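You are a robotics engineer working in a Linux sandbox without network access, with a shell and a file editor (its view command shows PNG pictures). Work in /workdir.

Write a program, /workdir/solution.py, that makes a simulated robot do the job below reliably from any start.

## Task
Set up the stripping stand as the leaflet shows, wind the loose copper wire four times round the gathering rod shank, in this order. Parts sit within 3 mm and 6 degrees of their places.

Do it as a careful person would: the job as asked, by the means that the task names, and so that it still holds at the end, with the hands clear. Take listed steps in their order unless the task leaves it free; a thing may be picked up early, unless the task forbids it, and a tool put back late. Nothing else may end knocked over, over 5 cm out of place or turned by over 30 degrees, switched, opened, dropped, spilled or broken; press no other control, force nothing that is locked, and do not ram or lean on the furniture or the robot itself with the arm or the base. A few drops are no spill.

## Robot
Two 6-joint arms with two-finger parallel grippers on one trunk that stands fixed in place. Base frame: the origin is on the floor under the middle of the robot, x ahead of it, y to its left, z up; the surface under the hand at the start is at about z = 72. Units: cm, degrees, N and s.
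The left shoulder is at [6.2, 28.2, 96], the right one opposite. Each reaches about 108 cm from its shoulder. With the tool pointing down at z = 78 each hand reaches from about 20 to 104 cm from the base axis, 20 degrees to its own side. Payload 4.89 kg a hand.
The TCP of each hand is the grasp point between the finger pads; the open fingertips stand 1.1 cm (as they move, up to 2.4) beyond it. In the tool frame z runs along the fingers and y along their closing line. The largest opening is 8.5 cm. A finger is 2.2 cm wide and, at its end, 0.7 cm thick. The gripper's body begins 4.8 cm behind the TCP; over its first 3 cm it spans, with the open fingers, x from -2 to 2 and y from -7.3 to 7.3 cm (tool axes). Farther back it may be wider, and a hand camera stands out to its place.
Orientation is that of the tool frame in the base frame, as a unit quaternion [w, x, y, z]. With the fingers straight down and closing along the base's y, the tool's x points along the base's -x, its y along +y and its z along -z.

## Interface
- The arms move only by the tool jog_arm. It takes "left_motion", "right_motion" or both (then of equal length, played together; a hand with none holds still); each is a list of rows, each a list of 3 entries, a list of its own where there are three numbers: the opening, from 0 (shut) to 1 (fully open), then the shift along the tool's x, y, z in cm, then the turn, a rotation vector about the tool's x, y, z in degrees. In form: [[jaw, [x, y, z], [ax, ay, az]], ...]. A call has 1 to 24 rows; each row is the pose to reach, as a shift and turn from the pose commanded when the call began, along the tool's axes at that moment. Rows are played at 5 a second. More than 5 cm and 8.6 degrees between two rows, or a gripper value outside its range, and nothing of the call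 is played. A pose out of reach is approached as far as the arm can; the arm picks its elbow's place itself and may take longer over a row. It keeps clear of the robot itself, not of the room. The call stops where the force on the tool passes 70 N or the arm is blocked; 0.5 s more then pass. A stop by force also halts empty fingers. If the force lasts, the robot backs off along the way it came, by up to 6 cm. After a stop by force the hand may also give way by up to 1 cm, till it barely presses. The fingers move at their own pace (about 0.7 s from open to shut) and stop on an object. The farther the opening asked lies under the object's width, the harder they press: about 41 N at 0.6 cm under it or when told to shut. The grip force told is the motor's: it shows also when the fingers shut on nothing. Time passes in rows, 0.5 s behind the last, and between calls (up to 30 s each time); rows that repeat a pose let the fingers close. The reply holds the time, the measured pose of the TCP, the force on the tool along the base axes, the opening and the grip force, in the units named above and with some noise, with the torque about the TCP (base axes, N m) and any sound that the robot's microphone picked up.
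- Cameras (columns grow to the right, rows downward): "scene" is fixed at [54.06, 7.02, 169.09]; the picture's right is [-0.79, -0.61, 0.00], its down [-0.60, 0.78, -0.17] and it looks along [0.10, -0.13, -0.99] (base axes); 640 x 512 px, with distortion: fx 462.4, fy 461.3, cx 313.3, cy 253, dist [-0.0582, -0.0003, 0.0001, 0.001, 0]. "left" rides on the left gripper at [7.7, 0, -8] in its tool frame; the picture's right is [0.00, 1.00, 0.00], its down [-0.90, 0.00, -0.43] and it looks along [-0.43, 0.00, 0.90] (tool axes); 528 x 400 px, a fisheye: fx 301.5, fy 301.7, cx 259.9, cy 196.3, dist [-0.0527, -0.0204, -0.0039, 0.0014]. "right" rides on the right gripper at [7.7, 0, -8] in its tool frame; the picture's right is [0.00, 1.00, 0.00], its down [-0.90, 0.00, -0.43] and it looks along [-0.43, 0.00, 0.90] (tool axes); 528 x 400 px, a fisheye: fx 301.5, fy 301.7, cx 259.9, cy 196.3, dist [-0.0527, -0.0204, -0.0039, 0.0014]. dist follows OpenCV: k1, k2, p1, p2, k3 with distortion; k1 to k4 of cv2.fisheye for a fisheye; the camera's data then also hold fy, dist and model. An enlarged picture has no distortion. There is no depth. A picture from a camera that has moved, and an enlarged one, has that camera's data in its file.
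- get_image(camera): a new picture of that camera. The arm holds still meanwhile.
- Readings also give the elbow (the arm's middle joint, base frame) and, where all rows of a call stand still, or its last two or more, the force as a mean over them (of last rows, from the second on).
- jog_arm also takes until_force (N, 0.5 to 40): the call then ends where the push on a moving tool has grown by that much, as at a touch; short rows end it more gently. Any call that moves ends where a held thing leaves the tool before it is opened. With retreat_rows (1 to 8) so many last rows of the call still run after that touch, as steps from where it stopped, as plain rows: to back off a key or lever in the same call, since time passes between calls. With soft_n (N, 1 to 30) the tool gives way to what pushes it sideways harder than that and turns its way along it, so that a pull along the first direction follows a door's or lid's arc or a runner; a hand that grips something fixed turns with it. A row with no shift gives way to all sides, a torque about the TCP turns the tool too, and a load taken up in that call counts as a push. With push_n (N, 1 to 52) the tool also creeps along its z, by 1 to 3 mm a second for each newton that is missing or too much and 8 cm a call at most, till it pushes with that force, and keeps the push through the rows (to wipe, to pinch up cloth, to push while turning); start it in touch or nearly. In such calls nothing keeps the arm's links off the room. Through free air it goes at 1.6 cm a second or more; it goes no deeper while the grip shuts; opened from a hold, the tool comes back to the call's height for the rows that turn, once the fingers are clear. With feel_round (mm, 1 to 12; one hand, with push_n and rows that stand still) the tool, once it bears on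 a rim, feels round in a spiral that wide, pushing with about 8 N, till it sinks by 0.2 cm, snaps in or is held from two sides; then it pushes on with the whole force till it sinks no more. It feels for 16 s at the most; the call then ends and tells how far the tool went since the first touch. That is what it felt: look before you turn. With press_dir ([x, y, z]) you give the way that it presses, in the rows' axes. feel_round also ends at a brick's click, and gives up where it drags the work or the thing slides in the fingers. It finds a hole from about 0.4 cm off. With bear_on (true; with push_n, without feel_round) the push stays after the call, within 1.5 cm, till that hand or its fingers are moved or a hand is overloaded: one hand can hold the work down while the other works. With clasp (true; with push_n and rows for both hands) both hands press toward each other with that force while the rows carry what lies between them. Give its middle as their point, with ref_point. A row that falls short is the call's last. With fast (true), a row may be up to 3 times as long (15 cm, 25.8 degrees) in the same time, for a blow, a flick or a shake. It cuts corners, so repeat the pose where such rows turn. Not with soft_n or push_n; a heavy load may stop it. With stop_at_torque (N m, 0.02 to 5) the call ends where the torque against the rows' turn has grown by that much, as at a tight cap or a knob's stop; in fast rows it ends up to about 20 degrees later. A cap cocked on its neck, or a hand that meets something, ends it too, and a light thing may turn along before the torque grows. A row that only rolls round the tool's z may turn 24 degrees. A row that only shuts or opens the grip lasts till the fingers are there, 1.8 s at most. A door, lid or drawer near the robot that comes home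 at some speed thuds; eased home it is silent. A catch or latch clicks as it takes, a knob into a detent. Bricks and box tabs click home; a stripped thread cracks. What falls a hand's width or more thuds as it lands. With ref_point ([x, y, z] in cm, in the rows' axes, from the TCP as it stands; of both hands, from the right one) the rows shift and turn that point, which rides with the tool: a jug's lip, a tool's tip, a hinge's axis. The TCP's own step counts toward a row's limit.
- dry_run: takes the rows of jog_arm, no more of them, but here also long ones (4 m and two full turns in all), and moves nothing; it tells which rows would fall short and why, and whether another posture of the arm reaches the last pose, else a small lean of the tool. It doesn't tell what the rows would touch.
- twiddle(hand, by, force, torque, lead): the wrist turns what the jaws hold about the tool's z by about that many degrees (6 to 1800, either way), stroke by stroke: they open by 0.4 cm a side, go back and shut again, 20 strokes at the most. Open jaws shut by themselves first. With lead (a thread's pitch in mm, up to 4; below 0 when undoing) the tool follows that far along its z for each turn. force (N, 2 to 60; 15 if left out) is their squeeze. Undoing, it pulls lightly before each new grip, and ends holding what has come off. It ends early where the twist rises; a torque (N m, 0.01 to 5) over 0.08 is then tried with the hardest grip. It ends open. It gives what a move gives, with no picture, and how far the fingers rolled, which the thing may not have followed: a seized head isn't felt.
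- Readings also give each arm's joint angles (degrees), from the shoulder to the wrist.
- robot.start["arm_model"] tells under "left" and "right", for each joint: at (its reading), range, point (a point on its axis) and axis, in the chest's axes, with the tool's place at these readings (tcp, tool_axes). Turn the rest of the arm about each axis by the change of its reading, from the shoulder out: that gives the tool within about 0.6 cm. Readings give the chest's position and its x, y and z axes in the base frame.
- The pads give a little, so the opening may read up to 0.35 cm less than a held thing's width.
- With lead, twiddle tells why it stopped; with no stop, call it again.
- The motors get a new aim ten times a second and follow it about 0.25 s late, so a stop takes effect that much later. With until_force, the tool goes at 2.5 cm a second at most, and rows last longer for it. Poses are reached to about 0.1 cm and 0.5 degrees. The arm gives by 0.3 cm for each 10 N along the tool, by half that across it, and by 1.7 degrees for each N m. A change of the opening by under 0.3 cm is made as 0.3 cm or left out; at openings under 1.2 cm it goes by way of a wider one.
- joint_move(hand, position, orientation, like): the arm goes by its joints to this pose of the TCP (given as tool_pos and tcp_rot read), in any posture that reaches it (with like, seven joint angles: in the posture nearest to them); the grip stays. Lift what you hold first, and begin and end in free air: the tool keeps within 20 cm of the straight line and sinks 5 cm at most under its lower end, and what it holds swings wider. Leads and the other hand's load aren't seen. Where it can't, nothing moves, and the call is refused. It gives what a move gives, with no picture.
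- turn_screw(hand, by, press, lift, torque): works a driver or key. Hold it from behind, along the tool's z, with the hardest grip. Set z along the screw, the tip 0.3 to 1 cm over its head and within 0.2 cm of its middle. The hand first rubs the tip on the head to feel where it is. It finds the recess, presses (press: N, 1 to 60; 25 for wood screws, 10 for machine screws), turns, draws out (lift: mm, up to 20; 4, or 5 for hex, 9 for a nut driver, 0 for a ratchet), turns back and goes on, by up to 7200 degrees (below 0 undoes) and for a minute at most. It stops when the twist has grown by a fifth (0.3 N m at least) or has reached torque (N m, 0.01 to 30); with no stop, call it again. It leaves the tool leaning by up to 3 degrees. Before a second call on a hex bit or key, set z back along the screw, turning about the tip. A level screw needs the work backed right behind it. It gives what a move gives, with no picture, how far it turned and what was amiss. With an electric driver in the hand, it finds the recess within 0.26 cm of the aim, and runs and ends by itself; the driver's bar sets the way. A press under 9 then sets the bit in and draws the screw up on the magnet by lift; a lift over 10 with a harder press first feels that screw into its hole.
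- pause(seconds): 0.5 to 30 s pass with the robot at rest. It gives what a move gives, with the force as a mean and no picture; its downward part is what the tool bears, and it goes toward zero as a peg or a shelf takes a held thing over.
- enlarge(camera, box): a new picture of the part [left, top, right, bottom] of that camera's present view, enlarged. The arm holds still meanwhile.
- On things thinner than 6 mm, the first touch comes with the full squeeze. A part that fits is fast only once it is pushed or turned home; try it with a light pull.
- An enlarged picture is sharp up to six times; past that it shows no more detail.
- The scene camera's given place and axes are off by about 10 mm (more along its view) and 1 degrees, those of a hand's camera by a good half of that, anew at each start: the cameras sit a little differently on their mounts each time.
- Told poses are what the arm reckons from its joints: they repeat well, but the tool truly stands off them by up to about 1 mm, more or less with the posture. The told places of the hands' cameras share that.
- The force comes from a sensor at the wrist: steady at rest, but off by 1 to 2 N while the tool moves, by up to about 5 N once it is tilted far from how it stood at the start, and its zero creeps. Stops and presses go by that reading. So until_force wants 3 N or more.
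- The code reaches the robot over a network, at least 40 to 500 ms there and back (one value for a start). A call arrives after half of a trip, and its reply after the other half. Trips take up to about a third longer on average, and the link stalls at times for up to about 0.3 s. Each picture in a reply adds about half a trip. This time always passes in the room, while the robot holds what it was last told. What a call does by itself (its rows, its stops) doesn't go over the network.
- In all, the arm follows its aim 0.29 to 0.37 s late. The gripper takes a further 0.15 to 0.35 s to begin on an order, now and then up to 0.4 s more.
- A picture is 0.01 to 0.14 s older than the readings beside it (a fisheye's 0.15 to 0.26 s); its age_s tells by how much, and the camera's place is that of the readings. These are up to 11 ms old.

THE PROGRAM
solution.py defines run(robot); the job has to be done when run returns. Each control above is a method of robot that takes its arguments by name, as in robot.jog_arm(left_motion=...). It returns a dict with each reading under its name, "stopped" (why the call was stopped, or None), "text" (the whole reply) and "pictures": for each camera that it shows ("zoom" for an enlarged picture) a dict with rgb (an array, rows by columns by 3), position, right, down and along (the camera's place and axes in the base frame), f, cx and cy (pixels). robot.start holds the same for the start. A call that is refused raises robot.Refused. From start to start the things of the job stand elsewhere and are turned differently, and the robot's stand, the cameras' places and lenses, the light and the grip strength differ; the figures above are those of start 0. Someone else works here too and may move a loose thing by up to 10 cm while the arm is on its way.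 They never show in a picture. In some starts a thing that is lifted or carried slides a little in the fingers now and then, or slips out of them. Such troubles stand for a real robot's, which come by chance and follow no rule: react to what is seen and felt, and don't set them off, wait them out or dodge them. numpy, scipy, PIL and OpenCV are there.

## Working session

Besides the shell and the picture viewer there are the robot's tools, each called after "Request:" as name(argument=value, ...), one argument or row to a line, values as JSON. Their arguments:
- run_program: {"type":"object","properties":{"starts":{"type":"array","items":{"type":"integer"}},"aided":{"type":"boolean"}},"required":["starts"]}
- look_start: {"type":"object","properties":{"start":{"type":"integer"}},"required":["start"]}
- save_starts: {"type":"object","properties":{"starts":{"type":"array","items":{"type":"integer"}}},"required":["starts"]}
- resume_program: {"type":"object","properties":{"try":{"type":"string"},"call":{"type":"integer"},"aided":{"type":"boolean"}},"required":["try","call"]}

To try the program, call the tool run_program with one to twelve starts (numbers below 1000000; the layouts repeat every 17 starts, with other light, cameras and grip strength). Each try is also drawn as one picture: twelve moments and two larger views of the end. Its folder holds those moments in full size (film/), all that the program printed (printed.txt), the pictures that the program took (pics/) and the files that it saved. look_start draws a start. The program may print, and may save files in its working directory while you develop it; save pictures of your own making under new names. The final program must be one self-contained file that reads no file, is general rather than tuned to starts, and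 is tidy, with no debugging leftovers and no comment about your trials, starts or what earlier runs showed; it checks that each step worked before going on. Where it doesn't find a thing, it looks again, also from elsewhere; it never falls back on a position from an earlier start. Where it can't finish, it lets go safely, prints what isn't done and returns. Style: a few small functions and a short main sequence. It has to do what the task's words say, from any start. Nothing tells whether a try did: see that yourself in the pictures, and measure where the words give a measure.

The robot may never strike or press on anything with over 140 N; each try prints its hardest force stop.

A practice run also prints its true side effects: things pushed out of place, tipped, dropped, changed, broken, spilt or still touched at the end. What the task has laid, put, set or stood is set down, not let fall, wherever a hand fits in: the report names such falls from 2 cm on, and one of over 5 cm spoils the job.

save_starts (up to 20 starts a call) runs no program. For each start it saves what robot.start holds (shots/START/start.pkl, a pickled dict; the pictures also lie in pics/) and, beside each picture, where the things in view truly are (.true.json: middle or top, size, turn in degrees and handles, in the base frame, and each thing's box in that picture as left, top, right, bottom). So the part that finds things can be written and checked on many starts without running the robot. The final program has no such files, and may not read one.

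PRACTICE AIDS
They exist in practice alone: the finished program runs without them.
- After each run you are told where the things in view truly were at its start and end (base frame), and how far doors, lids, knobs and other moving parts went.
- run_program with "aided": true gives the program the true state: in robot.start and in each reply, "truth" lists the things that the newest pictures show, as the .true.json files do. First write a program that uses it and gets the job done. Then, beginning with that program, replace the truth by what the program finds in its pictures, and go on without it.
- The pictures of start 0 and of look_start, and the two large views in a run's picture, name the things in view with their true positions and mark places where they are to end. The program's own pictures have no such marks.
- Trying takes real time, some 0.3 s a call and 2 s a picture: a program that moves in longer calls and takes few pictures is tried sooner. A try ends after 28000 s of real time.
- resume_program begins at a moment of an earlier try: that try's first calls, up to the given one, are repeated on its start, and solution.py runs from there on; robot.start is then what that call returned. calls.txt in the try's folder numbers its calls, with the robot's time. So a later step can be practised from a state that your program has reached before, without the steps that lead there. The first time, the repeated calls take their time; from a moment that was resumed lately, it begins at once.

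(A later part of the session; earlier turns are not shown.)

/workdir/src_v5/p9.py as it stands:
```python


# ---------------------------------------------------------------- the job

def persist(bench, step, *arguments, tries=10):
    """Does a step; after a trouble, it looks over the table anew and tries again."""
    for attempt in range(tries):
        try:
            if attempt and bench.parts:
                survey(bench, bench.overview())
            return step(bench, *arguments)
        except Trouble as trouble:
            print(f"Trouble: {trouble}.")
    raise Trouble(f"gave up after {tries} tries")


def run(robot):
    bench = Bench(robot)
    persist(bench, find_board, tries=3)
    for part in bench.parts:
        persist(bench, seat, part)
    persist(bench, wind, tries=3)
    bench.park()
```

```bash
cd /workdir && cat src/p3.py src/p4.py
```

```text
# ---------------------------------------------------------------- the hands

DOWN = np.diag([-1.0, 1.0, -1.0, 1.0])
CAMERA = pose((7.7, 0, -8)) @ turned(Y, -25.46) @ turned(Z, 90)
TABLE_BOX = (pose((70, 0, TABLE - 20)), (90, 150, 20))


def tool(place, yaw=0.0, lean=(0, 0, 0)):
    """A tool that points down, is turned by yaw and then leans by a rotation vector."""
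    return pose(place, lean) @ turned(Z, yaw) @ DOWN


def fingertip(opening):
    """How far the fingertips stand beyond the TCP."""
    return 2.4 - 1.3 * (opening / 8.5) ** 2.6


def hand_boxes(frame, opening):
    tip, pad = fingertip(opening), opening / 2
    parts = [((0, 0, -6.3), (2, 3.75, 1.5)), ((0, 0, -11.5), (3.6, 4.2, 3.7)),
             ((0, 0, -21), (4.8, 4.8, 6)), ((8.2, 0, -9.6), (2, 1.8, 2.2)), ((5, 0, -12), (2.5, 1, 1))]
    for side in (-1, 1):
        parts += [((0, side * (pad + 0.35), tip - 0.3), (1.1, 0.35, 0.3)),
                  ((0, side * (pad + 0.7), tip - 2.3), (1.1, 0.7, 1.7)),
                  ((0, side * (pad + 1.9), tip - 5), (1.7, 1.9, 1)),
                  ((0, side * (pad / 4 + 4.6), tip - 8), (1.7, 1.7, 2))]
    return [(frame @ pose(middle), half) for middle, half in parts]


@functools.cache
def hand_points(opening):
    return np.concatenate([filled(frame, half, 0.5 * min(half) + 0.5)
                           for frame, half in hand_boxes(pose(), opening)])


class Hand:
    """One arm with its gripper and camera."""

    def __init__(self, robot, name, readings):
        self.robot, self.name, self.readings = robot, name, readings
        self.side = 1 if name == "left" else -1
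        self.shoulder = np.array([6, 42 * self.side, 96])
        self.home = tool((50, 36 * self.side, 104), -20 * self.side)
        self.jaw, self.mount = self.opening, pose()

    @property
    def pose(self):
        frame = pose(self.readings[self.name + "_tool_pos"])
        frame[:3, :3] = Rotation.from_quat(np.roll(self.readings[self.name + "_tcp_rot"], -1)).as_matrix()
        return frame

    @property
    def opening(self):
        return self.readings[self.name + "_opening"]

    @property
    def tip(self):
        """Where the fingertips are when they are shut."""
        return place_of(self.pose @ pose(fingertip(0) * Z))

    def posture(self, frame):
        """The arm's stretch, the swing and the roll of its wrist, and the tool's yaw and lean."""
        along = frame[..., :3, 2]
        wrist = place_of(frame) - 24.23 * along - self.shoulder
        offset = np.arcsin(12.75 / np.maximum(norm(wrist[..., :2], axis=-1), 13))
        azimuth = bearing(wrist) + self.side * np.degrees(offset)
        ahead, beside = heading(azimuth), heading(azimuth + 90)
        forearm = wrist - 10 * unit(np.cross(along, beside))
        lean = unit(np.cross(along, Z)) * np.degrees(np.arccos(np.clip(-along[..., 2:], -1, 1)))
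        roll = wrapped(bearing(-(pose(turn=-lean) @ frame)[..., :3, 0]) - azimuth)
        stretch = np.hypot((forearm * ahead).sum(-1), forearm[..., 2])
        return stretch, (along * beside).sum(-1), roll, azimuth + roll, lean

    def effort(self, frame, spare=1.0):
        """How awkward a pose is; endless too near the arm's limits or the other hand's home."""
        stretch, swing, roll, _, lean = self.posture(frame)
        lean, across = norm(lean, axis=-1), np.maximum(-self.side * frame[..., 1, 3], 0)
        apart = norm((frame @ (0, 0, -12, 1))[..., :2] - self.home[:2, 3] * (1, -1), axis=-1)
        room = np.min([stretch - 27, (80.4 - stretch) / 1.2, (0.95 - abs(swing)) / 0.07,
                       (168 - abs(roll)) / 10, (71 - lean) / 8, apart - 22], 0)
        return np.where(room > spare, (lean / 20) ** 2 + (roll / 110) ** 2 + (across / 18) ** 2, np.inf)

    def within_reach(self, frame, pivot=0.0):
        """The pose, leaning outward about a point on the tool's z as far as the reach needs."""
        point = pose(place_of(frame) + pivot * frame[:3, 2])
        axis = unit(np.cross(place_of(frame) - self.shoulder, Z))
        for angle in range(45):
            leaning = point @ turned(axis, angle) @ inv(point) @ frame
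            if self.posture(leaning)[0] < 80.5:
                break
        return leaning

    def between(self, *stations, step=4.0):
        """Poses on straight ways between the stations, along which the wrist stays in its range."""
        way = []
        for start, end in zip(stations, stations[1:]):
            (*_, yaw0, lean0), (*_, yaw1, lean1) = self.posture(start), self.posture(end)
            count = max(norm(place_of(end - start)) / step, (abs(yaw1 - yaw0) + norm(lean1 - lean0)) / 6.5)
            ends = np.r_[place_of(start), yaw0, lean0], np.r_[place_of(end), yaw1, lean1]
            way += [self.within_reach(tool(at[:3], at[3], at[4:]))
                    for at in np.linspace(*ends, int(count) + 2)[1:]]
        return way

    def play(self, poses, **options):
        """Moves through the poses; tells whether the arm stopped on the way."""
        while len(poses):
            shifts = inv(self.pose) @ np.array(poses[:22])
            rows = [[min(self.jaw / 8.5, 1), place_of(s).tolist(), turn_of(s).tolist()] for s in shifts]
            try:
                self.readings.update(self.robot.jog_arm(**{self.name + "_motion": rows}, **options))
            except self.robot.Refused as refusal:
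                raise Trouble(f"the {self.name} arm did not get there ({refusal})")
            if self.readings["stopped"]:
                return True
            poses = poses[22:]
        return False

    def move(self, *stations, step=4.0):
        """Moves through free air by way of the stations, and comes to rest."""
        way = self.between(self.pose, *stations, step=step)
        if self.play(way + way[-1:]) or norm(place_of(self.pose - way[-1])) > 1.5:
            raise Trouble(f"the {self.name} arm was stopped on its way")

    def feel(self, *stations, force=5, step=0.3):
        """Moves gently until something is touched; tells how far short of the end it stopped."""
        self.play(self.between(self.pose, *stations, step=step), until_force=force)
        return norm(place_of(self.pose - stations[-1]))

    def grip(self, opening):
        self.jaw = opening
        self.play([self.pose])
        return self.opening

    def travel(self, goal, boxes, load=np.zeros((0, 3)), floor=0.0, step=4.0, jaw=None):
        """Goes up, across and down to the goal, as low as the boxes and the floor allow."""
        self.jaw = self.jaw if jaw is None else jaw
        start, body = self.pose, np.concatenate([hand_points(self.jaw), load])
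        lowest = max(start[2, 3], goal[2, 3], floor)
        for height in np.arange(lowest, lowest + 30, 2):
            top = [self.within_reach(raised(end, height - end[2, 3])) for end in (start, goal)]
            if all(clearance(transform(at, body), boxes) > 2 for at in self.between(*top)):
                return self.move(*top, goal, step=step)
        raise Trouble(f"the {self.name} hand has no free way")

    def look(self, target, size):
        """An enlarged picture that shows size cm to all sides of the target."""
        local = transform(inv(self.pose @ CAMERA), np.array([target]))[0]
        pixel = (260, 196) + 301 * unit(local[:2]) * np.arccos(unit(local)[2])
        reach = np.clip(301 * np.arctan(size / norm(local)), 30, 196)
        pixel = np.clip(pixel, reach, (527 - reach, 399 - reach))
        box = [int(edge) for edge in np.r_[pixel - reach, pixel + reach]]
        picture = self.robot.enlarge(camera=self.name, box=box)["pictures"]["zoom"]
        return View(picture, self.name, self.mount)

    def vantage(self, target, azimuth, pitch, distance, boxes):
        """A free pose, if any, from which the camera sees the target from about this direction.

        The first box only keeps the hand out; the others also block the sight.
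        """
        options, body = grid(range(-90, 91, 15), (0, 8, 16, 24), range(0, 25, 3)), hand_points(8.5)
        for turn, steeper, farther in sorted(options, key=lambda o: abs(o) @ (0.5, 0.6, 1)):
            frame = tool(target, azimuth + turn + 180) @ turned(Y, pitch + steeper - 72)
            back = (distance + farther) * (CAMERA @ turned(X, 7.5))[:3, 2]
            frame = frame @ pose(-place_of(CAMERA) - back)
            sight = np.linspace(target, place_of(frame @ CAMERA), 30)[7:]
            if (self.effort(frame) < np.inf and clearance(transform(frame, body), boxes) > 3
                    and clearance(sight, boxes[1:]) > 0.5):
                return frame
        return None


# ---------------------------------------------------------------- the bench

class Thing:
    """A thing on the bench. A part has a seat; once it is to be moved, it also has an aim,
    a hold (the tool's pose in its own frame) and its width between the fingers."""

    def __init__(self, kind, frame=None, seat=None):
        self.kind, self.pose, self.seat, self.seated = kind, frame, seat, False
        self.aim, self.hold, self.width = None, None, None

    @property
    def offset(self):
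        return norm(place_of(self.pose - self.seat)[:2])


class Bench:
    """The two hands, and what is known of the things in front of them."""

    def __init__(self, robot):
        readings = dict(robot.start)
        self.hands = [Hand(robot, name, readings) for name in ("left", "right")]
        self.board, self.blocks, self.parts = None, [], []
        self.surveys, self.sweep = 0, 0.0

    def other(self, hand):
        return self.hands[hand is self.hands[0]]

    def boxes(self, but=None):
        if not self.blocks:
            return [(pose((80, 0, TABLE)), (40, 60, 17))]
        things = [Thing(BOARD, self.board), *self.blocks, *self.parts]
        return [TABLE_BOX] + [(thing.pose, thing.kind.half) for thing in things
                              if thing is not but and thing.pose is not None]

    def park(self, *hands):
        for hand in hands or self.hands:
            if norm(place_of(hand.pose - hand.home)) > 1:
                hand.travel(hand.home, self.boxes())

    def views(self, hand, target, size, directions, distance=28):
        """Pictures of the target from each (azimuth, pitch), as mirrored to this hand's side."""
        self.park(self.other(hand))
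        views = []
        for azimuth, pitch in directions:
            frame = hand.vantage(target, azimuth * hand.side, pitch, distance, self.boxes())
            if frame is not None:
                hand.travel(frame, self.boxes(), jaw=8.5)
                views.append(hand.look(target, size))
        if not views:
            raise Trouble(f"the {hand.name} camera has no free place to look from")
        return views

    def overview(self):
        """Wide pictures of the whole table, from other places each time."""
        self.surveys += 1
        shift = 20 * np.sin(2.0 * (self.surveys - 1))
        return [view for hand in self.hands for y, direction in ((20, (140, 62)), (-2, (175, 70)))
                for view in self.views(hand, np.array([80 - abs(shift) / 2, y * hand.side, 74]), 32,
                                       [np.add(direction, (shift, 0))], 52)]


def find_board(bench):
    """Finds the board, measures it and the cameras' mounts by its screws, and lists the parts."""
    wide = bench.overview()
    board, score = search(BOARD, wide)
    if score < 0.3:
        raise Trouble("the board was not found")
    close = [view for hand in bench.hands[::-1]
             for view in bench.views(hand, place_of(board), 15, [(230, 66), (160, 52), (90, 62)], 30)]
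    board, mounts = calibrate(close, board)
    twins = board @ turned(Z, [0, 180])
    bench.board = board = twins[np.argmax(sum(match(BOARD, twins, view, 0.2) for view in close))]
    for eye in bench.hands:
        eye.mount = mounts[eye.name]
    for view in wide:
        view.mount = mounts[view.camera]
    seats = zip((FORK, FORK, ROD, ARMATURE), (*FORK_SEATS, ROD_SEAT, ARMATURE_SEAT))
    bench.parts = [Thing(kind, None, board @ seat) for kind, seat in seats]
    survey(bench, wide)


def occupied(bench, part):
    """The boxes in which the middle of this part cannot lie."""
    return [(bench.board, BOARD.half + 0.2)] + [
        (other.pose, other.kind.half + 1.5 * (other.kind is part.kind)) for other in bench.parts
        if other is not part and other.pose is not None]


def survey(bench, views):
    """Notes where the blocks and the parts that are not yet seated are."""
    bench.blocks = [Thing(kind, search(kind, views)[0]) for kind in (FORK_BLOCK, ROD_BLOCK)]
    homes = {FORK: bench.blocks[0].pose @ pose([(2.5, 0, 4.1), (-2.5, 0, 4.1)], 90 * Z),
             ROD: [bench.blocks[1].pose @ pose(7.15 * Z)], ARMATURE: []}
    loose = [part for part in bench.parts if not part.seated]
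    for part in loose:
        part.pose = None
    for part in loose:
        found, score = search(part.kind, views, hints=[*homes[part.kind], part.seat],
                              taken=occupied(bench, part))
        part.pose = found if score > 0.25 else None


def locate(bench, part):
    """Measures a loose part from close by."""
    if part.pose is None:
        raise Trouble(f"the {part.kind.name} was not found")
    target = place_of(part.pose)
    hand = bench.hands[int(target[1] < bench.board[1, 3])]
    views = bench.views(hand, target, 13, [(115, 55), (200, 58)])
    found, score = search(part.kind, views, target, 4, [part.pose], occupied(bench, part))
    if score < 0.4:
        raise Trouble(f"the {part.kind.name} is not where it was seen")
    part.pose = found


# ---------------------------------------------------------------- seating the parts

HOVER = 4.4  # how high over its seat a part is lined up
CREEP = np.linspace(0.16, 0.26, 6)  # how far off its seat a part may be left, after each correction
SLACK_ROLL = -12  # of the armature, so that its wire does not pull the rod over
CLEAR_OF_WIRE = {ROD: (7.75, (0.5, 0.5)), ARMATURE: (4.75, (1.2, 1.2))}  # z and half width of a grip
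STAND_MIDDLE = pose((-2, 1.5, 5))
ALL_ROUND = [(180, 82), (130, 62), (75, 66), (205, 50)]


def holds(part):
    """Tool poses in a part's frame that grip it, with their widths and how unwelcome each is."""
    kind = part.kind
    rolls = range(0, 360, 90 if kind is FORK else 15)
    tilts = range(60 * (kind is ARMATURE), 121, 6)
    depths = (1.4,) if kind is ARMATURE else (1.6, 0.8, 0.3, 0, -0.2, -0.4, -0.6)
    roll, tilt, flip, depth = grid(rolls, tilts, (0, 180), depths).T
    grip, half = CLEAR_OF_WIRE[kind] if part.seated else (kind.grip, kind.half)
    width = 2 * np.array(half)[(roll % 180 == 0).astype(int)]
    frames = pose(grip * Z) @ turned(Z, roll) @ turned(Y, tilt) @ DOWN @ turned(Z, flip)
    by_edges = width > 2 * half[1]
    return frames @ raised(pose(), depth - fingertip(width)), width, 3 * (depths[0] - depth) + 4 * by_edges


def twins(part):
    """The turns after which a part fits its aim as well, and how unwelcome each is."""
    rolls = {FORK: [0, 180], ROD: range(0, 360, 10), ARMATURE: range(-60, 61, 4)}[part.kind]
    rolls = np.array([0] if part.seated else rolls)
    return turned(Z, rolls), (rolls / 15) ** 2 * (part.kind is ARMATURE)


def fits(bench, part, frame, margin):
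    """Whether the hand, open for the part or shut on it, can come down to the pose."""
    wide = transform(raised(frame, [0, 2.5, 5]), hand_points(part.width + part.kind.slack))
    shut = transform(frame, hand_points(part.width))
    margin = -0.25 if part.seated else margin  # the forks give way
    return all(clearance(body, bench.boxes(but=part)) > margin for body in (shut, wide))


def placing(bench, hand, part, spare=0.0):
    """The easiest free tool pose that has the held part at its aim, if there is one."""
    turns, price = twins(part)
    frames = part.aim @ turns @ part.hold
    efforts = hand.effort(frames, spare) + price
    for i in np.argsort(efforts)[:min(12, np.isfinite(efforts).sum())]:
        if fits(bench, part, frames[i], 0.1 + 0.5 * spare):
            return frames[i]
    return None


def plan(bench, part, aim):
    """Chooses the hold and the hand, if any, with which the part is best brought to the aim."""
    frames, widths, drawback = holds(part)
    turns, price = twins(part)
    part.aim, options = aim, []
    for hand in bench.hands:
        placings = (hand.effort((aim @ turns)[:, None] @ frames).T + price).min(1)
        for lying in part.pose @ turned(X, [0, 180] if part.kind is ROD else [0]):
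            efforts = hand.effort(lying @ frames) + placings + drawback
            options += [(efforts[i], hand, lying, frames[i], widths[i])
                        for i in np.flatnonzero(np.isfinite(efforts))]
    for _, hand, part.pose, part.hold, part.width in sorted(options, key=lambda option: option[0]):
        if fits(bench, part, part.pose @ part.hold, 0.1) and placing(bench, hand, part, 1) is not None:
            return hand
    return None


def post_watcher(bench, hand, part):
    """Brings the other hand, clear of this arm's work, to where it sees the seat from the side."""
    watcher, target = bench.other(hand), place_of(part.seat) + 2 * Z
    own = bearing(place_of(hand.pose @ CAMERA) - target)
    azimuth = max(watcher.side * np.array([85, 110, 135]), key=lambda a: abs(heading(a - own)[1]))
    arm = pose(place_of(part.seat) + (0, 40 * hand.side, 0)), (80, 49, 80)
    boxes = [arm] + bench.boxes(but=part) + hand_boxes(hand.pose, 5)
    frame = watcher.vantage(target, azimuth, 40, 32, boxes)
    if frame is None:
        raise Trouble("the other hand has no free place to watch from")
    watcher.travel(frame, bench.boxes(but=part), jaw=8.5)


def take(bench, hand, part):
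    """Looks once more from above the part, then grips it."""
    hand.travel(raised(part.pose @ part.hold, 7), bench.boxes(), jaw=8.5)
    view = hand.look(place_of(part.pose), 9)
    if refine(part.kind, part.pose, [view], (0.1, 0.1, 0.05, 1, 1, 1))[1][0] < 0.3:
        raise Trouble(f"the {part.kind.name} has been moved")
    hand.grip(part.width + part.kind.slack)
    if hand.feel(part.pose @ part.hold, force=8, step=0.5) > 0.4:
        raise Trouble(f"something is in the way of the {part.kind.name}")
    hand.grip(max(part.width - 1.2, 0))
    check_grip(hand, part)


def in_grip(hand, part):
    return -0.55 < hand.opening - part.width < 0.4


def check_grip(hand, part):
    if not in_grip(hand, part):
        raise Trouble(f"the {part.kind.name} is not in the fingers")


def measure_hold(bench, hand, part):
    """Measures the hold with both cameras; the part may have slid or swung in the grip."""
    guess = hand.pose @ inv(part.hold)
    views = [register(eye.look(place_of(guess) - 2 * Z, 12), bench.board) for eye in bench.hands]
    span = WHOLE if part.kind is ARMATURE else (-99, -0.5)
    found = [refine(part.kind, guess, views, spread, hand.pose, span)
             for spread in ((0.2, 0.1, 0.4, 0, 2, 0), (0.6, 0.1, 1.2, 0, 18, 0))]
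    held, scores = max(found, key=lambda fit: fit[1].sum())
    if scores.mean() < 0.25:
        raise Trouble(f"the {part.kind.name} was not seen in the hand")
    part.hold = inv(held) @ hand.pose


def hover(part, goal):
    """Where a part is measured before it goes down; the rod stands aside from its dark hole."""
    return pose((goal[:3, 0] + goal[:3, 1]) * (1.8, 1.8, 0) * (part.kind is ROD) + HOVER * Z) @ goal


def carry(bench, hand, part, goal):
    """The armature goes high, so that its loose wire passes over the rod."""
    hand.move(raised(hand.pose, 3), step=1)
    hand.travel(goal, bench.boxes(but=part), filled(inv(part.hold), part.kind.half),
                floor=(TABLE + 22) * (part.kind is ARMATURE), step=2.5)


def lower(bench, hand, part, goal):
    """Lowers the part to the goal, and feels for the socket if it lands on the rim."""
    past_fork = pose(0.28 * bench.board[:3, 1] * (part.kind is ARMATURE))
    hand.move(past_fork @ raised(goal, HOVER - 1), step=1.5)
    hand.feel(past_fork @ raised(goal, 0.5), goal, raised(goal, -1.2))
    if hand.pose[2, 3] > goal[2, 3] + 1.4 and goal[2, 2] < -0.9 and part.kind is not ARMATURE:
        hand.play([hand.pose], push_n=8, feel_round=3, press_dir=(-hand.pose[2, :3]).tolist())
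    check_grip(hand, part)
    return -0.9 < hand.pose[2, 3] - goal[2, 3] < 0.45


def insert(bench, hand, part):
    """Carries the held part over its seat, lines it up by eye, and lowers it until it sits."""
    goal = placing(bench, hand, part)
    carry(bench, hand, part, hover(part, goal))
    post_watcher(bench, hand, part)
    for attempt in range(8):
        check_grip(hand, part)
        measure_hold(bench, hand, part)
        aimed, goal = goal, placing(bench, hand, part)
        if goal is None:
            raise Trouble(f"the {part.kind.name} has swung too far in the grip")
        aside = pose(0.12 * heading(137.5 * attempt) * (attempt > 1))
        lined_up = norm(place_of(goal - aimed)) < 0.7 and norm(turn_of(inv(aimed) @ goal)) < 5
        if lined_up and lower(bench, hand, part, aside @ goal):
            return
        hand.move(raised(hand.pose, max(goal[2, 3] + HOVER - hand.pose[2, 3], 0)), hover(part, goal), step=1.5)
    raise Trouble(f"the {part.kind.name} did not go into its seat")


def reseat(bench, hand, part, stretch=0.0):
    """Lifts a seated part a little, so that the forks stand up again, and sets it back true.

    Meanwhile it goes away from the rod by stretch, after which a taut wire hangs slack.
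    """
    goal = placing(bench, hand, part)
    hand.move(raised(hand.pose, 0.8), step=0.3)
    hand.feel(pose(stretch * bench.board[:3, 0]) @ raised(goal, 0.8), force=7, step=0.1)
    hand.move(raised(goal, 0.8), step=0.3)
    hand.feel(raised(goal, -0.5))


def set_down(bench, hand, part, goal=None):
    """Sets the held part down at its aim or with the tool at the goal, else on what is under it."""
    goal = placing(bench, hand, part) if goal is None else goal
    with contextlib.suppress(Trouble):
        bench.park(bench.other(hand))
        carry(bench, hand, part, hand.within_reach(raised(goal, HOVER)))
    if in_grip(hand, part):
        hand.feel(raised(hand.pose, TABLE - hand.pose[2, 3]), force=8, step=0.5)


def release(hand, part):
    hand.grip(part.width + part.kind.slack)
    hand.move(hand.within_reach(raised(hand.pose, 7)), step=2)


def bring(bench, hand, part, deliver):
    """Takes the part and delivers it to its aim. If that fails, the part is put back."""
    bench.park(bench.other(hand))
    try:
        take(bench, hand, part)
        deliver(bench, hand, part)
    except Trouble:
        if in_grip(hand, part):
            set_down(bench, hand, part, part.pose @ part.hold)
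        raise
    finally:
        release(hand, part)


def drag(bench, part):
    """Presses shut fingers on a lying part, and draws it away from what it lies against."""
    def room(shift):
        scraping = min(clearance(body + shift / 3, boxes), clearance(body + shift, boxes), 0)
        return min(clearance(body + shift, boxes), 4) + 3 * scraping - 0.2 * shift[0]

    boxes, body = bench.boxes(but=part)[1:], filled(raised(part.pose, 0.2), part.kind.half)
    shift = max(7 * heading(np.arange(0, 360, 15)), key=room)
    hand = bench.hands[int(part.pose[1, 3] < bench.board[1, 3])]
    top = place_of(part.pose) + (abs(part.pose[2, :2]) @ part.kind.half[:2] + fingertip(0)) * Z
    frames = [hand.within_reach(tool(top + aside * shift, yaw), fingertip(0))
              for aside in (0, 0.07, 0.14) for yaw in range(-90, 91, 15)]
    frame = max(frames, key=lambda at: min(clearance(transform(at, hand_points(0)), boxes), 0.1))
    bench.park(bench.other(hand))
    hand.travel(raised(frame, 4), bench.boxes(), jaw=0)
    hand.feel(raised(frame, -1.5), force=4)
    hand.play(hand.between(hand.pose, pose(shift) @ hand.pose, step=0.4), push_n=6)
    hand.move(hand.within_reach(raised(hand.pose, 7)), step=2)


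def rearrange(bench, part):
    """Gets a part that lies awkwardly to a free spot beside the board, its top toward the robot."""
    spots = transform(bench.board, grid((-9, -6, -3), np.r_[-29:-17:2, 19:31:2], [0]))
    spot = spots[gaps(spots, bench.boxes(but=part)[1:]).argmax()] + part.kind.half[0] * Z
    axle = part.pose[:3, 2]
    level = turned(Y, np.degrees(np.arcsin(axle[2]))) @ turned(Z, -bearing(axle))
    level = level @ pose(-place_of(part.pose)) @ part.pose
    for yaw in (180, 225, 135, 270, 90):
        hand = plan(bench, part, pose(spot, yaw * Z) @ level)
        if hand:
            return bring(bench, hand, part, set_down)
    drag(bench, part)


def close_views(bench, directions, middle):
    return [register(view, bench.board) for hand in bench.hands
            for view in bench.views(hand, middle, 13, directions)]


def inspect(bench, parts, directions):
    """Measures parts at their seats, and notes whether they sit there; gives back the views."""
    views = close_views(bench, directions, place_of(bench.board @ STAND_MIDDLE))
    for part in parts:
        found, scores = refine(part.kind, part.seat, views, (0.3, 0.3, 0.3, 3, 3, 3), span=part.kind.standing)
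        offset = place_of(found - part.seat)
        part.seated = scores.mean() > 0.3 and norm(offset[:2]) < 0.8 and offset[2] < 0.5
        part.pose = raised(found, -offset[2]) if part.seated else part.pose
    return views


def seat(bench, part):
    """Takes a part from wherever it is and sets it into its seat, unless it has fallen into it."""
    locate(bench, part)
    if norm(part.pose[:3, 2:] - part.seat[:3, 2:], axis=0) @ (4, 1) > 0.9:
        hand = plan(bench, part, part.seat)
        if hand is None:
            rearrange(bench, part)
            raise Trouble(f"the {part.kind.name} lay awkwardly and had to be moved first")
        bring(bench, hand, part, insert)
    part.pose = part.seat
    inspect(bench, [part], [(135, 50)])
    if not part.seated:
        raise Trouble(f"the {part.kind.name} does not sit in its seat")


def true_up(bench):
    """Looks at the stand from all round and corrects what has crept; gives back the last views."""
    *forks, rod, armature = bench.parts
    for allowed in CREEP:
        views = inspect(bench, bench.parts, ALL_ROUND)
        if not all(part.seated for part in bench.parts):
            raise Trouble("a part has left its seat")
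        racked = max(armature.offset, *[fork.offset - 0.06 for fork in forks]) > allowed
        if not racked and rod.offset < allowed:
            return views
        part, hand = armature, racked and plan(bench, armature, armature.seat @ turned(Z, SLACK_ROLL))
        if not hand:
            part, hand = rod, plan(bench, rod, rod.seat)
        if not hand:
            raise Trouble("there is no room to take the rod")
        stretch = 0.8 * (part is armature and allowed > CREEP[0])
        bring(bench, hand, part, functools.partial(reseat, stretch=stretch))
    raise Trouble("the parts keep creeping off their places")
```

```bash
cd /workdir && cat src/p5.py src/p9.py
```

```text
# ---------------------------------------------------------------- seeing the wire

STRIDE = 0.25  # between the points of a traced wire


def copper_lines(view):
    """For each pixel: how much it looks like a lone, thin copper line, up to 1, and the cosine
    and sine of twice that line's angle."""
    red, offsets = view.colour[..., 0] - view.colour[..., 2], grid(*[range(-8, 9)] * 2, [0])
    angles, lines = np.arange(0, 180, 15), []
    for angle in angles:
        across, along = (offsets @ heading(turn - angle) for turn in (0, 90))
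        kernels = [np.exp(-along ** 2 / 18 - (across - at) ** 2 / 0.6) for at in (0, -2.8, 2.8)]
        middle, *sides = [cv2.filter2D(red, -1, k.reshape(17, 17) / k.sum()) for k in kernels]
        lines.append(np.maximum(middle - np.max(sides, 0), 0))
    strength = np.tanh(np.max(lines, 0) / 0.07)
    strength = np.maximum(strength - cv2.GaussianBlur(strength, (0, 0), 7), 0)
    return np.dstack([strength, np.stack(lines, -1) ** 3 @ heading(2 * angles)[:, :2]]).astype(np.float32)


def shows_wire(view, lines, points, ways):
    """How well the view shows a wire that runs through each point in each of the ways."""
    strength, cosine, sine = np.nan_to_num(view.sample(points, lines)).T
    seen = heading(np.degrees(np.arctan2(sine, cosine)) / 2) @ view.frame[:3, :3].T
    normals = unit(np.cross(points - place_of(view.frame), seen))
    return np.sqrt(strength)[:, None] * np.exp(-(normals @ ways.T / 0.35) ** 2)


def wire_points(views, solids):
    """Points outside of the solids that may be wire, its way at each, and how well it shows."""
    sights, cloud = [(view, copper_lines(view)) for view in views], []
    for view, lines in sights:
        pixels = RANDOM.permutation(np.argwhere(lines[..., 0] > 0.3)[:, ::-1])[:1500]
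        rays = np.c_[(pixels - view.centre) / view.focal, np.ones(len(pixels))] @ view.frame[:3, :3].T
        drops = np.arange(TABLE + 0.3, TABLE + 19, 0.07) - view.frame[2, 3]
        points = place_of(view.frame) + (rays / rays[:, 2:])[:, None] * drops[:, None]
        support = sum(np.nan_to_num(other.sample(points, seen)[..., 0]) ** 0.5 for other, seen in sights)
        cloud.extend(points[range(len(points)), support.argmax(1)])
    cloud, ways = np.array(cloud)[gaps(np.array(cloud), solids) > 0], unit(RANDOM.normal(size=(400, 3)))
    support = np.sort([shows_wire(*sight, cloud, ways) for sight in sights], 0)[-6:].mean(0)
    order = np.argsort(-support.max(1))
    kept = order[np.sort(np.unique(cloud[order] // 0.15, axis=0, return_index=True)[1])[:1200]]
    return cloud[kept], ways[support[kept].argmax(1)], support[kept].max(1)


def free_end(cloud, ways, support, anchor):
    """The longest clear run of wire that leads out of the anchor box, as points up to its tip."""
    steps = cloud[:, None] - cloud
    lengths, aside = norm(steps, axis=-1), norm(np.cross(steps, ways), axis=-1)
    doubt = (np.maximum(0.82 - support, 0) / 0.25) ** 2 + (aside / (0.15 + 0.5 * lengths)) ** 2 / 2
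    costs = lengths * (0.02 + doubt + doubt.T + lengths ** 2) * (lengths < 2)
    roots = np.flatnonzero(gaps(cloud, [anchor]) < 0)
    spent, before, _ = dijkstra(costs, False, roots, True, min_only=True)
    runs = {}
    for i in np.argsort(spent)[:np.isfinite(spent).sum()]:
        runs[i] = runs.get(before[i], []) + [i]
    return cloud[max(runs.values(), key=lambda run: lengths[run[1:], run[:-1]].sum() - spent[run[-1]], default=[])]


def follow_wire(bench, views, anchor, solids):
    """The free end as evenly spaced points; where it runs to the edge of the views, more are taken."""
    middles, clouds = [place_of(bench.board @ STAND_MIDDLE)], [wire_points(views, solids)]
    while len(run := free_end(*map(np.concatenate, zip(*clouds)), anchor)):
        if norm(run[-1] - middles, axis=1).min() < 11 or len(middles) > 2:
            along = np.r_[0, np.cumsum(norm(np.diff(run, axis=0), axis=1))]
            return np.column_stack([np.interp(np.arange(0, along[-1], STRIDE), along, axis) for axis in run.T])
        middles.append(run[-1])
        clouds.append(wire_points(close_views(bench, ALL_ROUND, run[-1]), solids))
    return run


def trace_wire(bench, views):
    """The wire's free end, from the coil or else from the armature, and its sweeps round the rod.

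    The turns that the coil hides are counted by how far the wire has been led.
    """
    def sweeps_of(points):
        return np.unwrap(bearing(transform(inv(rod.seat), points)), period=360)

    *_, rod, armature = bench.parts
    solids = bench.boxes(but=armature) + [(armature.pose, (1.8, 1.8, 3.8)), (armature.pose, (0.6, 0.6, 8))]
    if abs(bench.sweep) > 360:
        feed = rod.seat @ pose((5, 0, -1.5)), (4.5, 4, 4.5)
        run = follow_wire(bench, views, (rod.pose, (1.1, 1.1, 8)), solids + [feed])
        if STRIDE * len(run) > 13 + TURN_LENGTH * (LAST_SWEEP - abs(bench.sweep)) / 360:
            raise Trouble("the wire has come off the rod")
        if len(run) > 5:
            return run, sweeps_of(run) + 360 * round((bench.sweep - np.median(sweeps_of(run))) / 360)
    run = follow_wire(bench, views, (armature.pose, (3.1, 3.1, 5)), solids)
    if STRIDE * len(run) < 9:
        raise Trouble("the wire's free end was not found")
    return run, sweeps_of(run)


def holds_wire(bench, hand):
    """Whether the hand's camera sees a copper line run sideways from the fingertips."""
    tip = hand.tip
    view = hand.look(tip + 2.5 * unit((place_of(bench.parts[2].seat) - tip) * (1, 1, 0)), 5)
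    strength, level, _ = copper_lines(view).transpose(2, 0, 1)
    marks = (strength > 0.25) & (level > 0) & (view.rgb[..., 0] > 1.4 * view.rgb[..., 2] + 8)
    _, labels, sizes, _ = cv2.connectedComponentsWithStats(cv2.dilate(np.uint8(marks), np.ones((7, 7))))
    scale = view.focal / norm(tip - place_of(view.frame))
    near = norm(np.argwhere(marks)[:, ::-1] - view.pixels(tip[None]), axis=1) < 2.2 * scale
    return sizes[labels[marks][near], cv2.CC_STAT_WIDTH].max(initial=0) > 2.3 * scale


# ---------------------------------------------------------------- winding the wire

TURNS = 4
FULL_SWEEP = 360 * TURNS + 70  # a wire that merely passes the rod sweeps round it, too
LAST_SWEEP = FULL_SWEEP + 125  # the wire springs back
TURN_LENGTH = 3.3
COIL_HEIGHT = 4.8  # of the fingertips over the rod's middle


def pinch_pose(hand, point, yaw=0.0, lean=(0, 0, 0)):
    """The tool pose, shut and within reach, that has its fingertips at the point."""
    return hand.within_reach(tool(point, yaw, lean) @ pose(-fingertip(0) * Z), fingertip(0))


def pinch(bench, run):
    """Pinches the wire as near to its tip as there is room; tells with which hand and where.

    The fingers slant along the wire, so that it leaves them at their end and cannot ring them.
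    """
    options, boxes = [], bench.boxes()
    strain = {hand: 2 * hand.effort(*round_rod(bench, hand, [0], [16]), -9) for hand in bench.hands}
    for i in range(max(len(run) - 4, 2), 1, -2):
        way = unit(run[min(i + 3, len(run) - 1)] - run[max(i - 3, 0)])
        for slant, depth, flip in grid((35, 20, 0), (0.35, 0.05), (0, 180)):
            lean = np.clip(slant - np.degrees(np.arcsin(way[2])), -20, 45) * unit(np.cross(Z, way))
            for hand in bench.hands:
                frame = pinch_pose(hand, run[i] - depth * Z, bearing(way) + flip, lean)
                effort = hand.effort(frame, 0) + strain[hand] - 2 * i - 0.25 * slant - 20 * depth + 0.02 * flip
                options.append((effort, hand, frame, i))
    for effort, hand, frame, i in sorted(options, key=lambda option: option[0]):
        body = transform(raised(frame, [0, 2.5, 5]), hand_points(2.0))
        if effort < np.inf and clearance(body, boxes[2:]) > 0.1 and clearance(body, boxes[:2]) > -0.1:
            bench.park(bench.other(hand))
            hand.travel(hand.within_reach(raised(frame, 7)), boxes, jaw=2.0)
            hand.feel(frame, force=6, step=0.5)
            hand.grip(0)
            return hand, i
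    raise Trouble("there is no room to pinch the wire")


def round_rod(bench, hand, sweeps, radii):
    """Tool poses that have the fingertips at these sweeps and distances from the rod.

    Past the fourth turn the hand turns along, so that the wire runs straight out of the pinch.
    """
    points = np.clip(radii, 2.4, 17.5)[:, None] * heading(np.array(sweeps)) + COIL_HEIGHT * Z
    yaws = np.clip(sweeps - np.clip(sweeps, -360 * TURNS, 360 * TURNS), -150 - 25 * hand.side, 150 - 25 * hand.side)
    return [pinch_pose(hand, point, yaw) for point, yaw in zip(transform(bench.parts[2].seat, points), yaws)]


def distance_from_rod(bench, point):
    return norm((point - place_of(bench.parts[2].seat))[:2])


def draw_off(bench, hand, start, loose, least, needed):
    """Leads the pinched wire to at least this sweep, and draws out what is needed, or what comes.

    loose is how far from the rod it reaches as it is. Tells the sweep and the reach after that.
    """
    sweep = np.copysign(max(abs(start), least), start)
    radii = np.linspace(distance_from_rod(bench, hand.tip), loose, 12)
    frames = round_rod(bench, hand, np.linspace(start, sweep, 12), np.maximum(radii, 4))
    hand.move(hand.within_reach(raised(hand.pose, frames[0][2, 3] - hand.pose[2, 3])), step=1.5)
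    if sweep != start:
        hand.move(*frames, step=2.2)
    reach = max(needed, distance_from_rod(bench, hand.tip))
    hand.feel(*round_rod(bench, hand, [sweep], [reach]), force=4, step=0.5)
    return sweep, distance_from_rod(bench, hand.tip)


def lead_round(bench, hand, start, reach):
    """Leads the wire round the rod, ever nearer as it is used up; looks that it is still held."""
    sweeps = np.copysign(np.r_[abs(start), np.arange(abs(start) // 15 * 15 + 15, LAST_SWEEP, 15), LAST_SWEEP], start)
    radii = reach - TURN_LENGTH * abs(sweeps - start) / 360
    frames = round_rod(bench, hand, sweeps, radii)
    halts = np.flatnonzero((sweeps % 180 == 90) & (abs(sweeps - start) > 45) & (abs(sweeps) < 360 * TURNS))
    for first, last in itertools.pairwise([0, *halts, len(sweeps) - 1]):
        bench.sweep = sweeps[last] - np.copysign(150, start)
        if hand.feel(*frames[first + 1:last + 1], force=6, step=2.2) > 0.8:
            raise Trouble("the wire has run short")
        if last in halts and radii[last] > 4 and not holds_wire(bench, hand):
            raise Trouble("the wire is not in the fingers")


def wind(bench):
    """Winds the wire till it is seen to lie round the rod, with all parts true before and after."""
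    for _ in range(4):
        run, sweeps = trace_wire(bench, true_up(bench))
        if abs(np.median(sweeps)) > FULL_SWEEP:
            return
        hand, i = pinch(bench, run)
        loose = STRIDE * i - distance_from_rod(bench, run[0])
        needed = 4 + TURN_LENGTH * (LAST_SWEEP - max(abs(sweeps[i]), 200)) / 360
        try:
            if STRIDE * (len(run) - i) > 2.6:  # a long tip would hook the fingers; it is laid free first
                draw_off(bench, hand, sweeps[i], max(loose, 7), 110, 9)
            else:
                lead_round(bench, hand, *draw_off(bench, hand, sweeps[i], loose, 200, needed))
        finally:
            hand.grip(np.clip(2 * distance_from_rod(bench, hand.tip) - 3.6, 1.3, 3))
            hand.move(hand.within_reach(raised(hand.pose, 7)), step=2)
    raise Trouble("the wire did not stay on the rod")


# ---------------------------------------------------------------- the job

def set_up_and_wind(bench):
    for part in bench.parts:
        if not part.seated:
            seat(bench, part)
    wind(bench)


def persist(bench, step, tries):
    """Does a step; after a trouble, it looks over the table anew and tries again."""
    for attempt in range(tries):
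        try:
            if attempt and bench.parts:
                survey(bench, bench.overview())
            return step(bench)
        except Trouble as trouble:
            print(f"Trouble: {trouble}.")
    raise Trouble(f"gave up after {tries} tries")


def run(robot):
    bench = Bench(robot)
    try:
        persist(bench, find_board, 4)
        persist(bench, set_up_and_wind, 20)
        print("The stand is set up and the wire is wound.")
    except Trouble as trouble:
        undone = [f"the {part.kind.name} is not seated" for part in bench.parts if not part.seated]
        undone = undone if bench.parts else ["the stand is not set up"]
        print(f"Not done, {trouble}: {', '.join(undone + ['the wire is not wound'])}.")
    with contextlib.suppress(Trouble):
        bench.park()
ctx6: run 036 (resume 033_57@143): long tail (pinch 6cm from tip) -> wire left with the hand; re-aimed view drove left hand into parked right hand (83N) -> keep-out in effort. 037 (033_62@146): commutator reseat works; strand taut, truing oscillates -> lift rod 1.5
```

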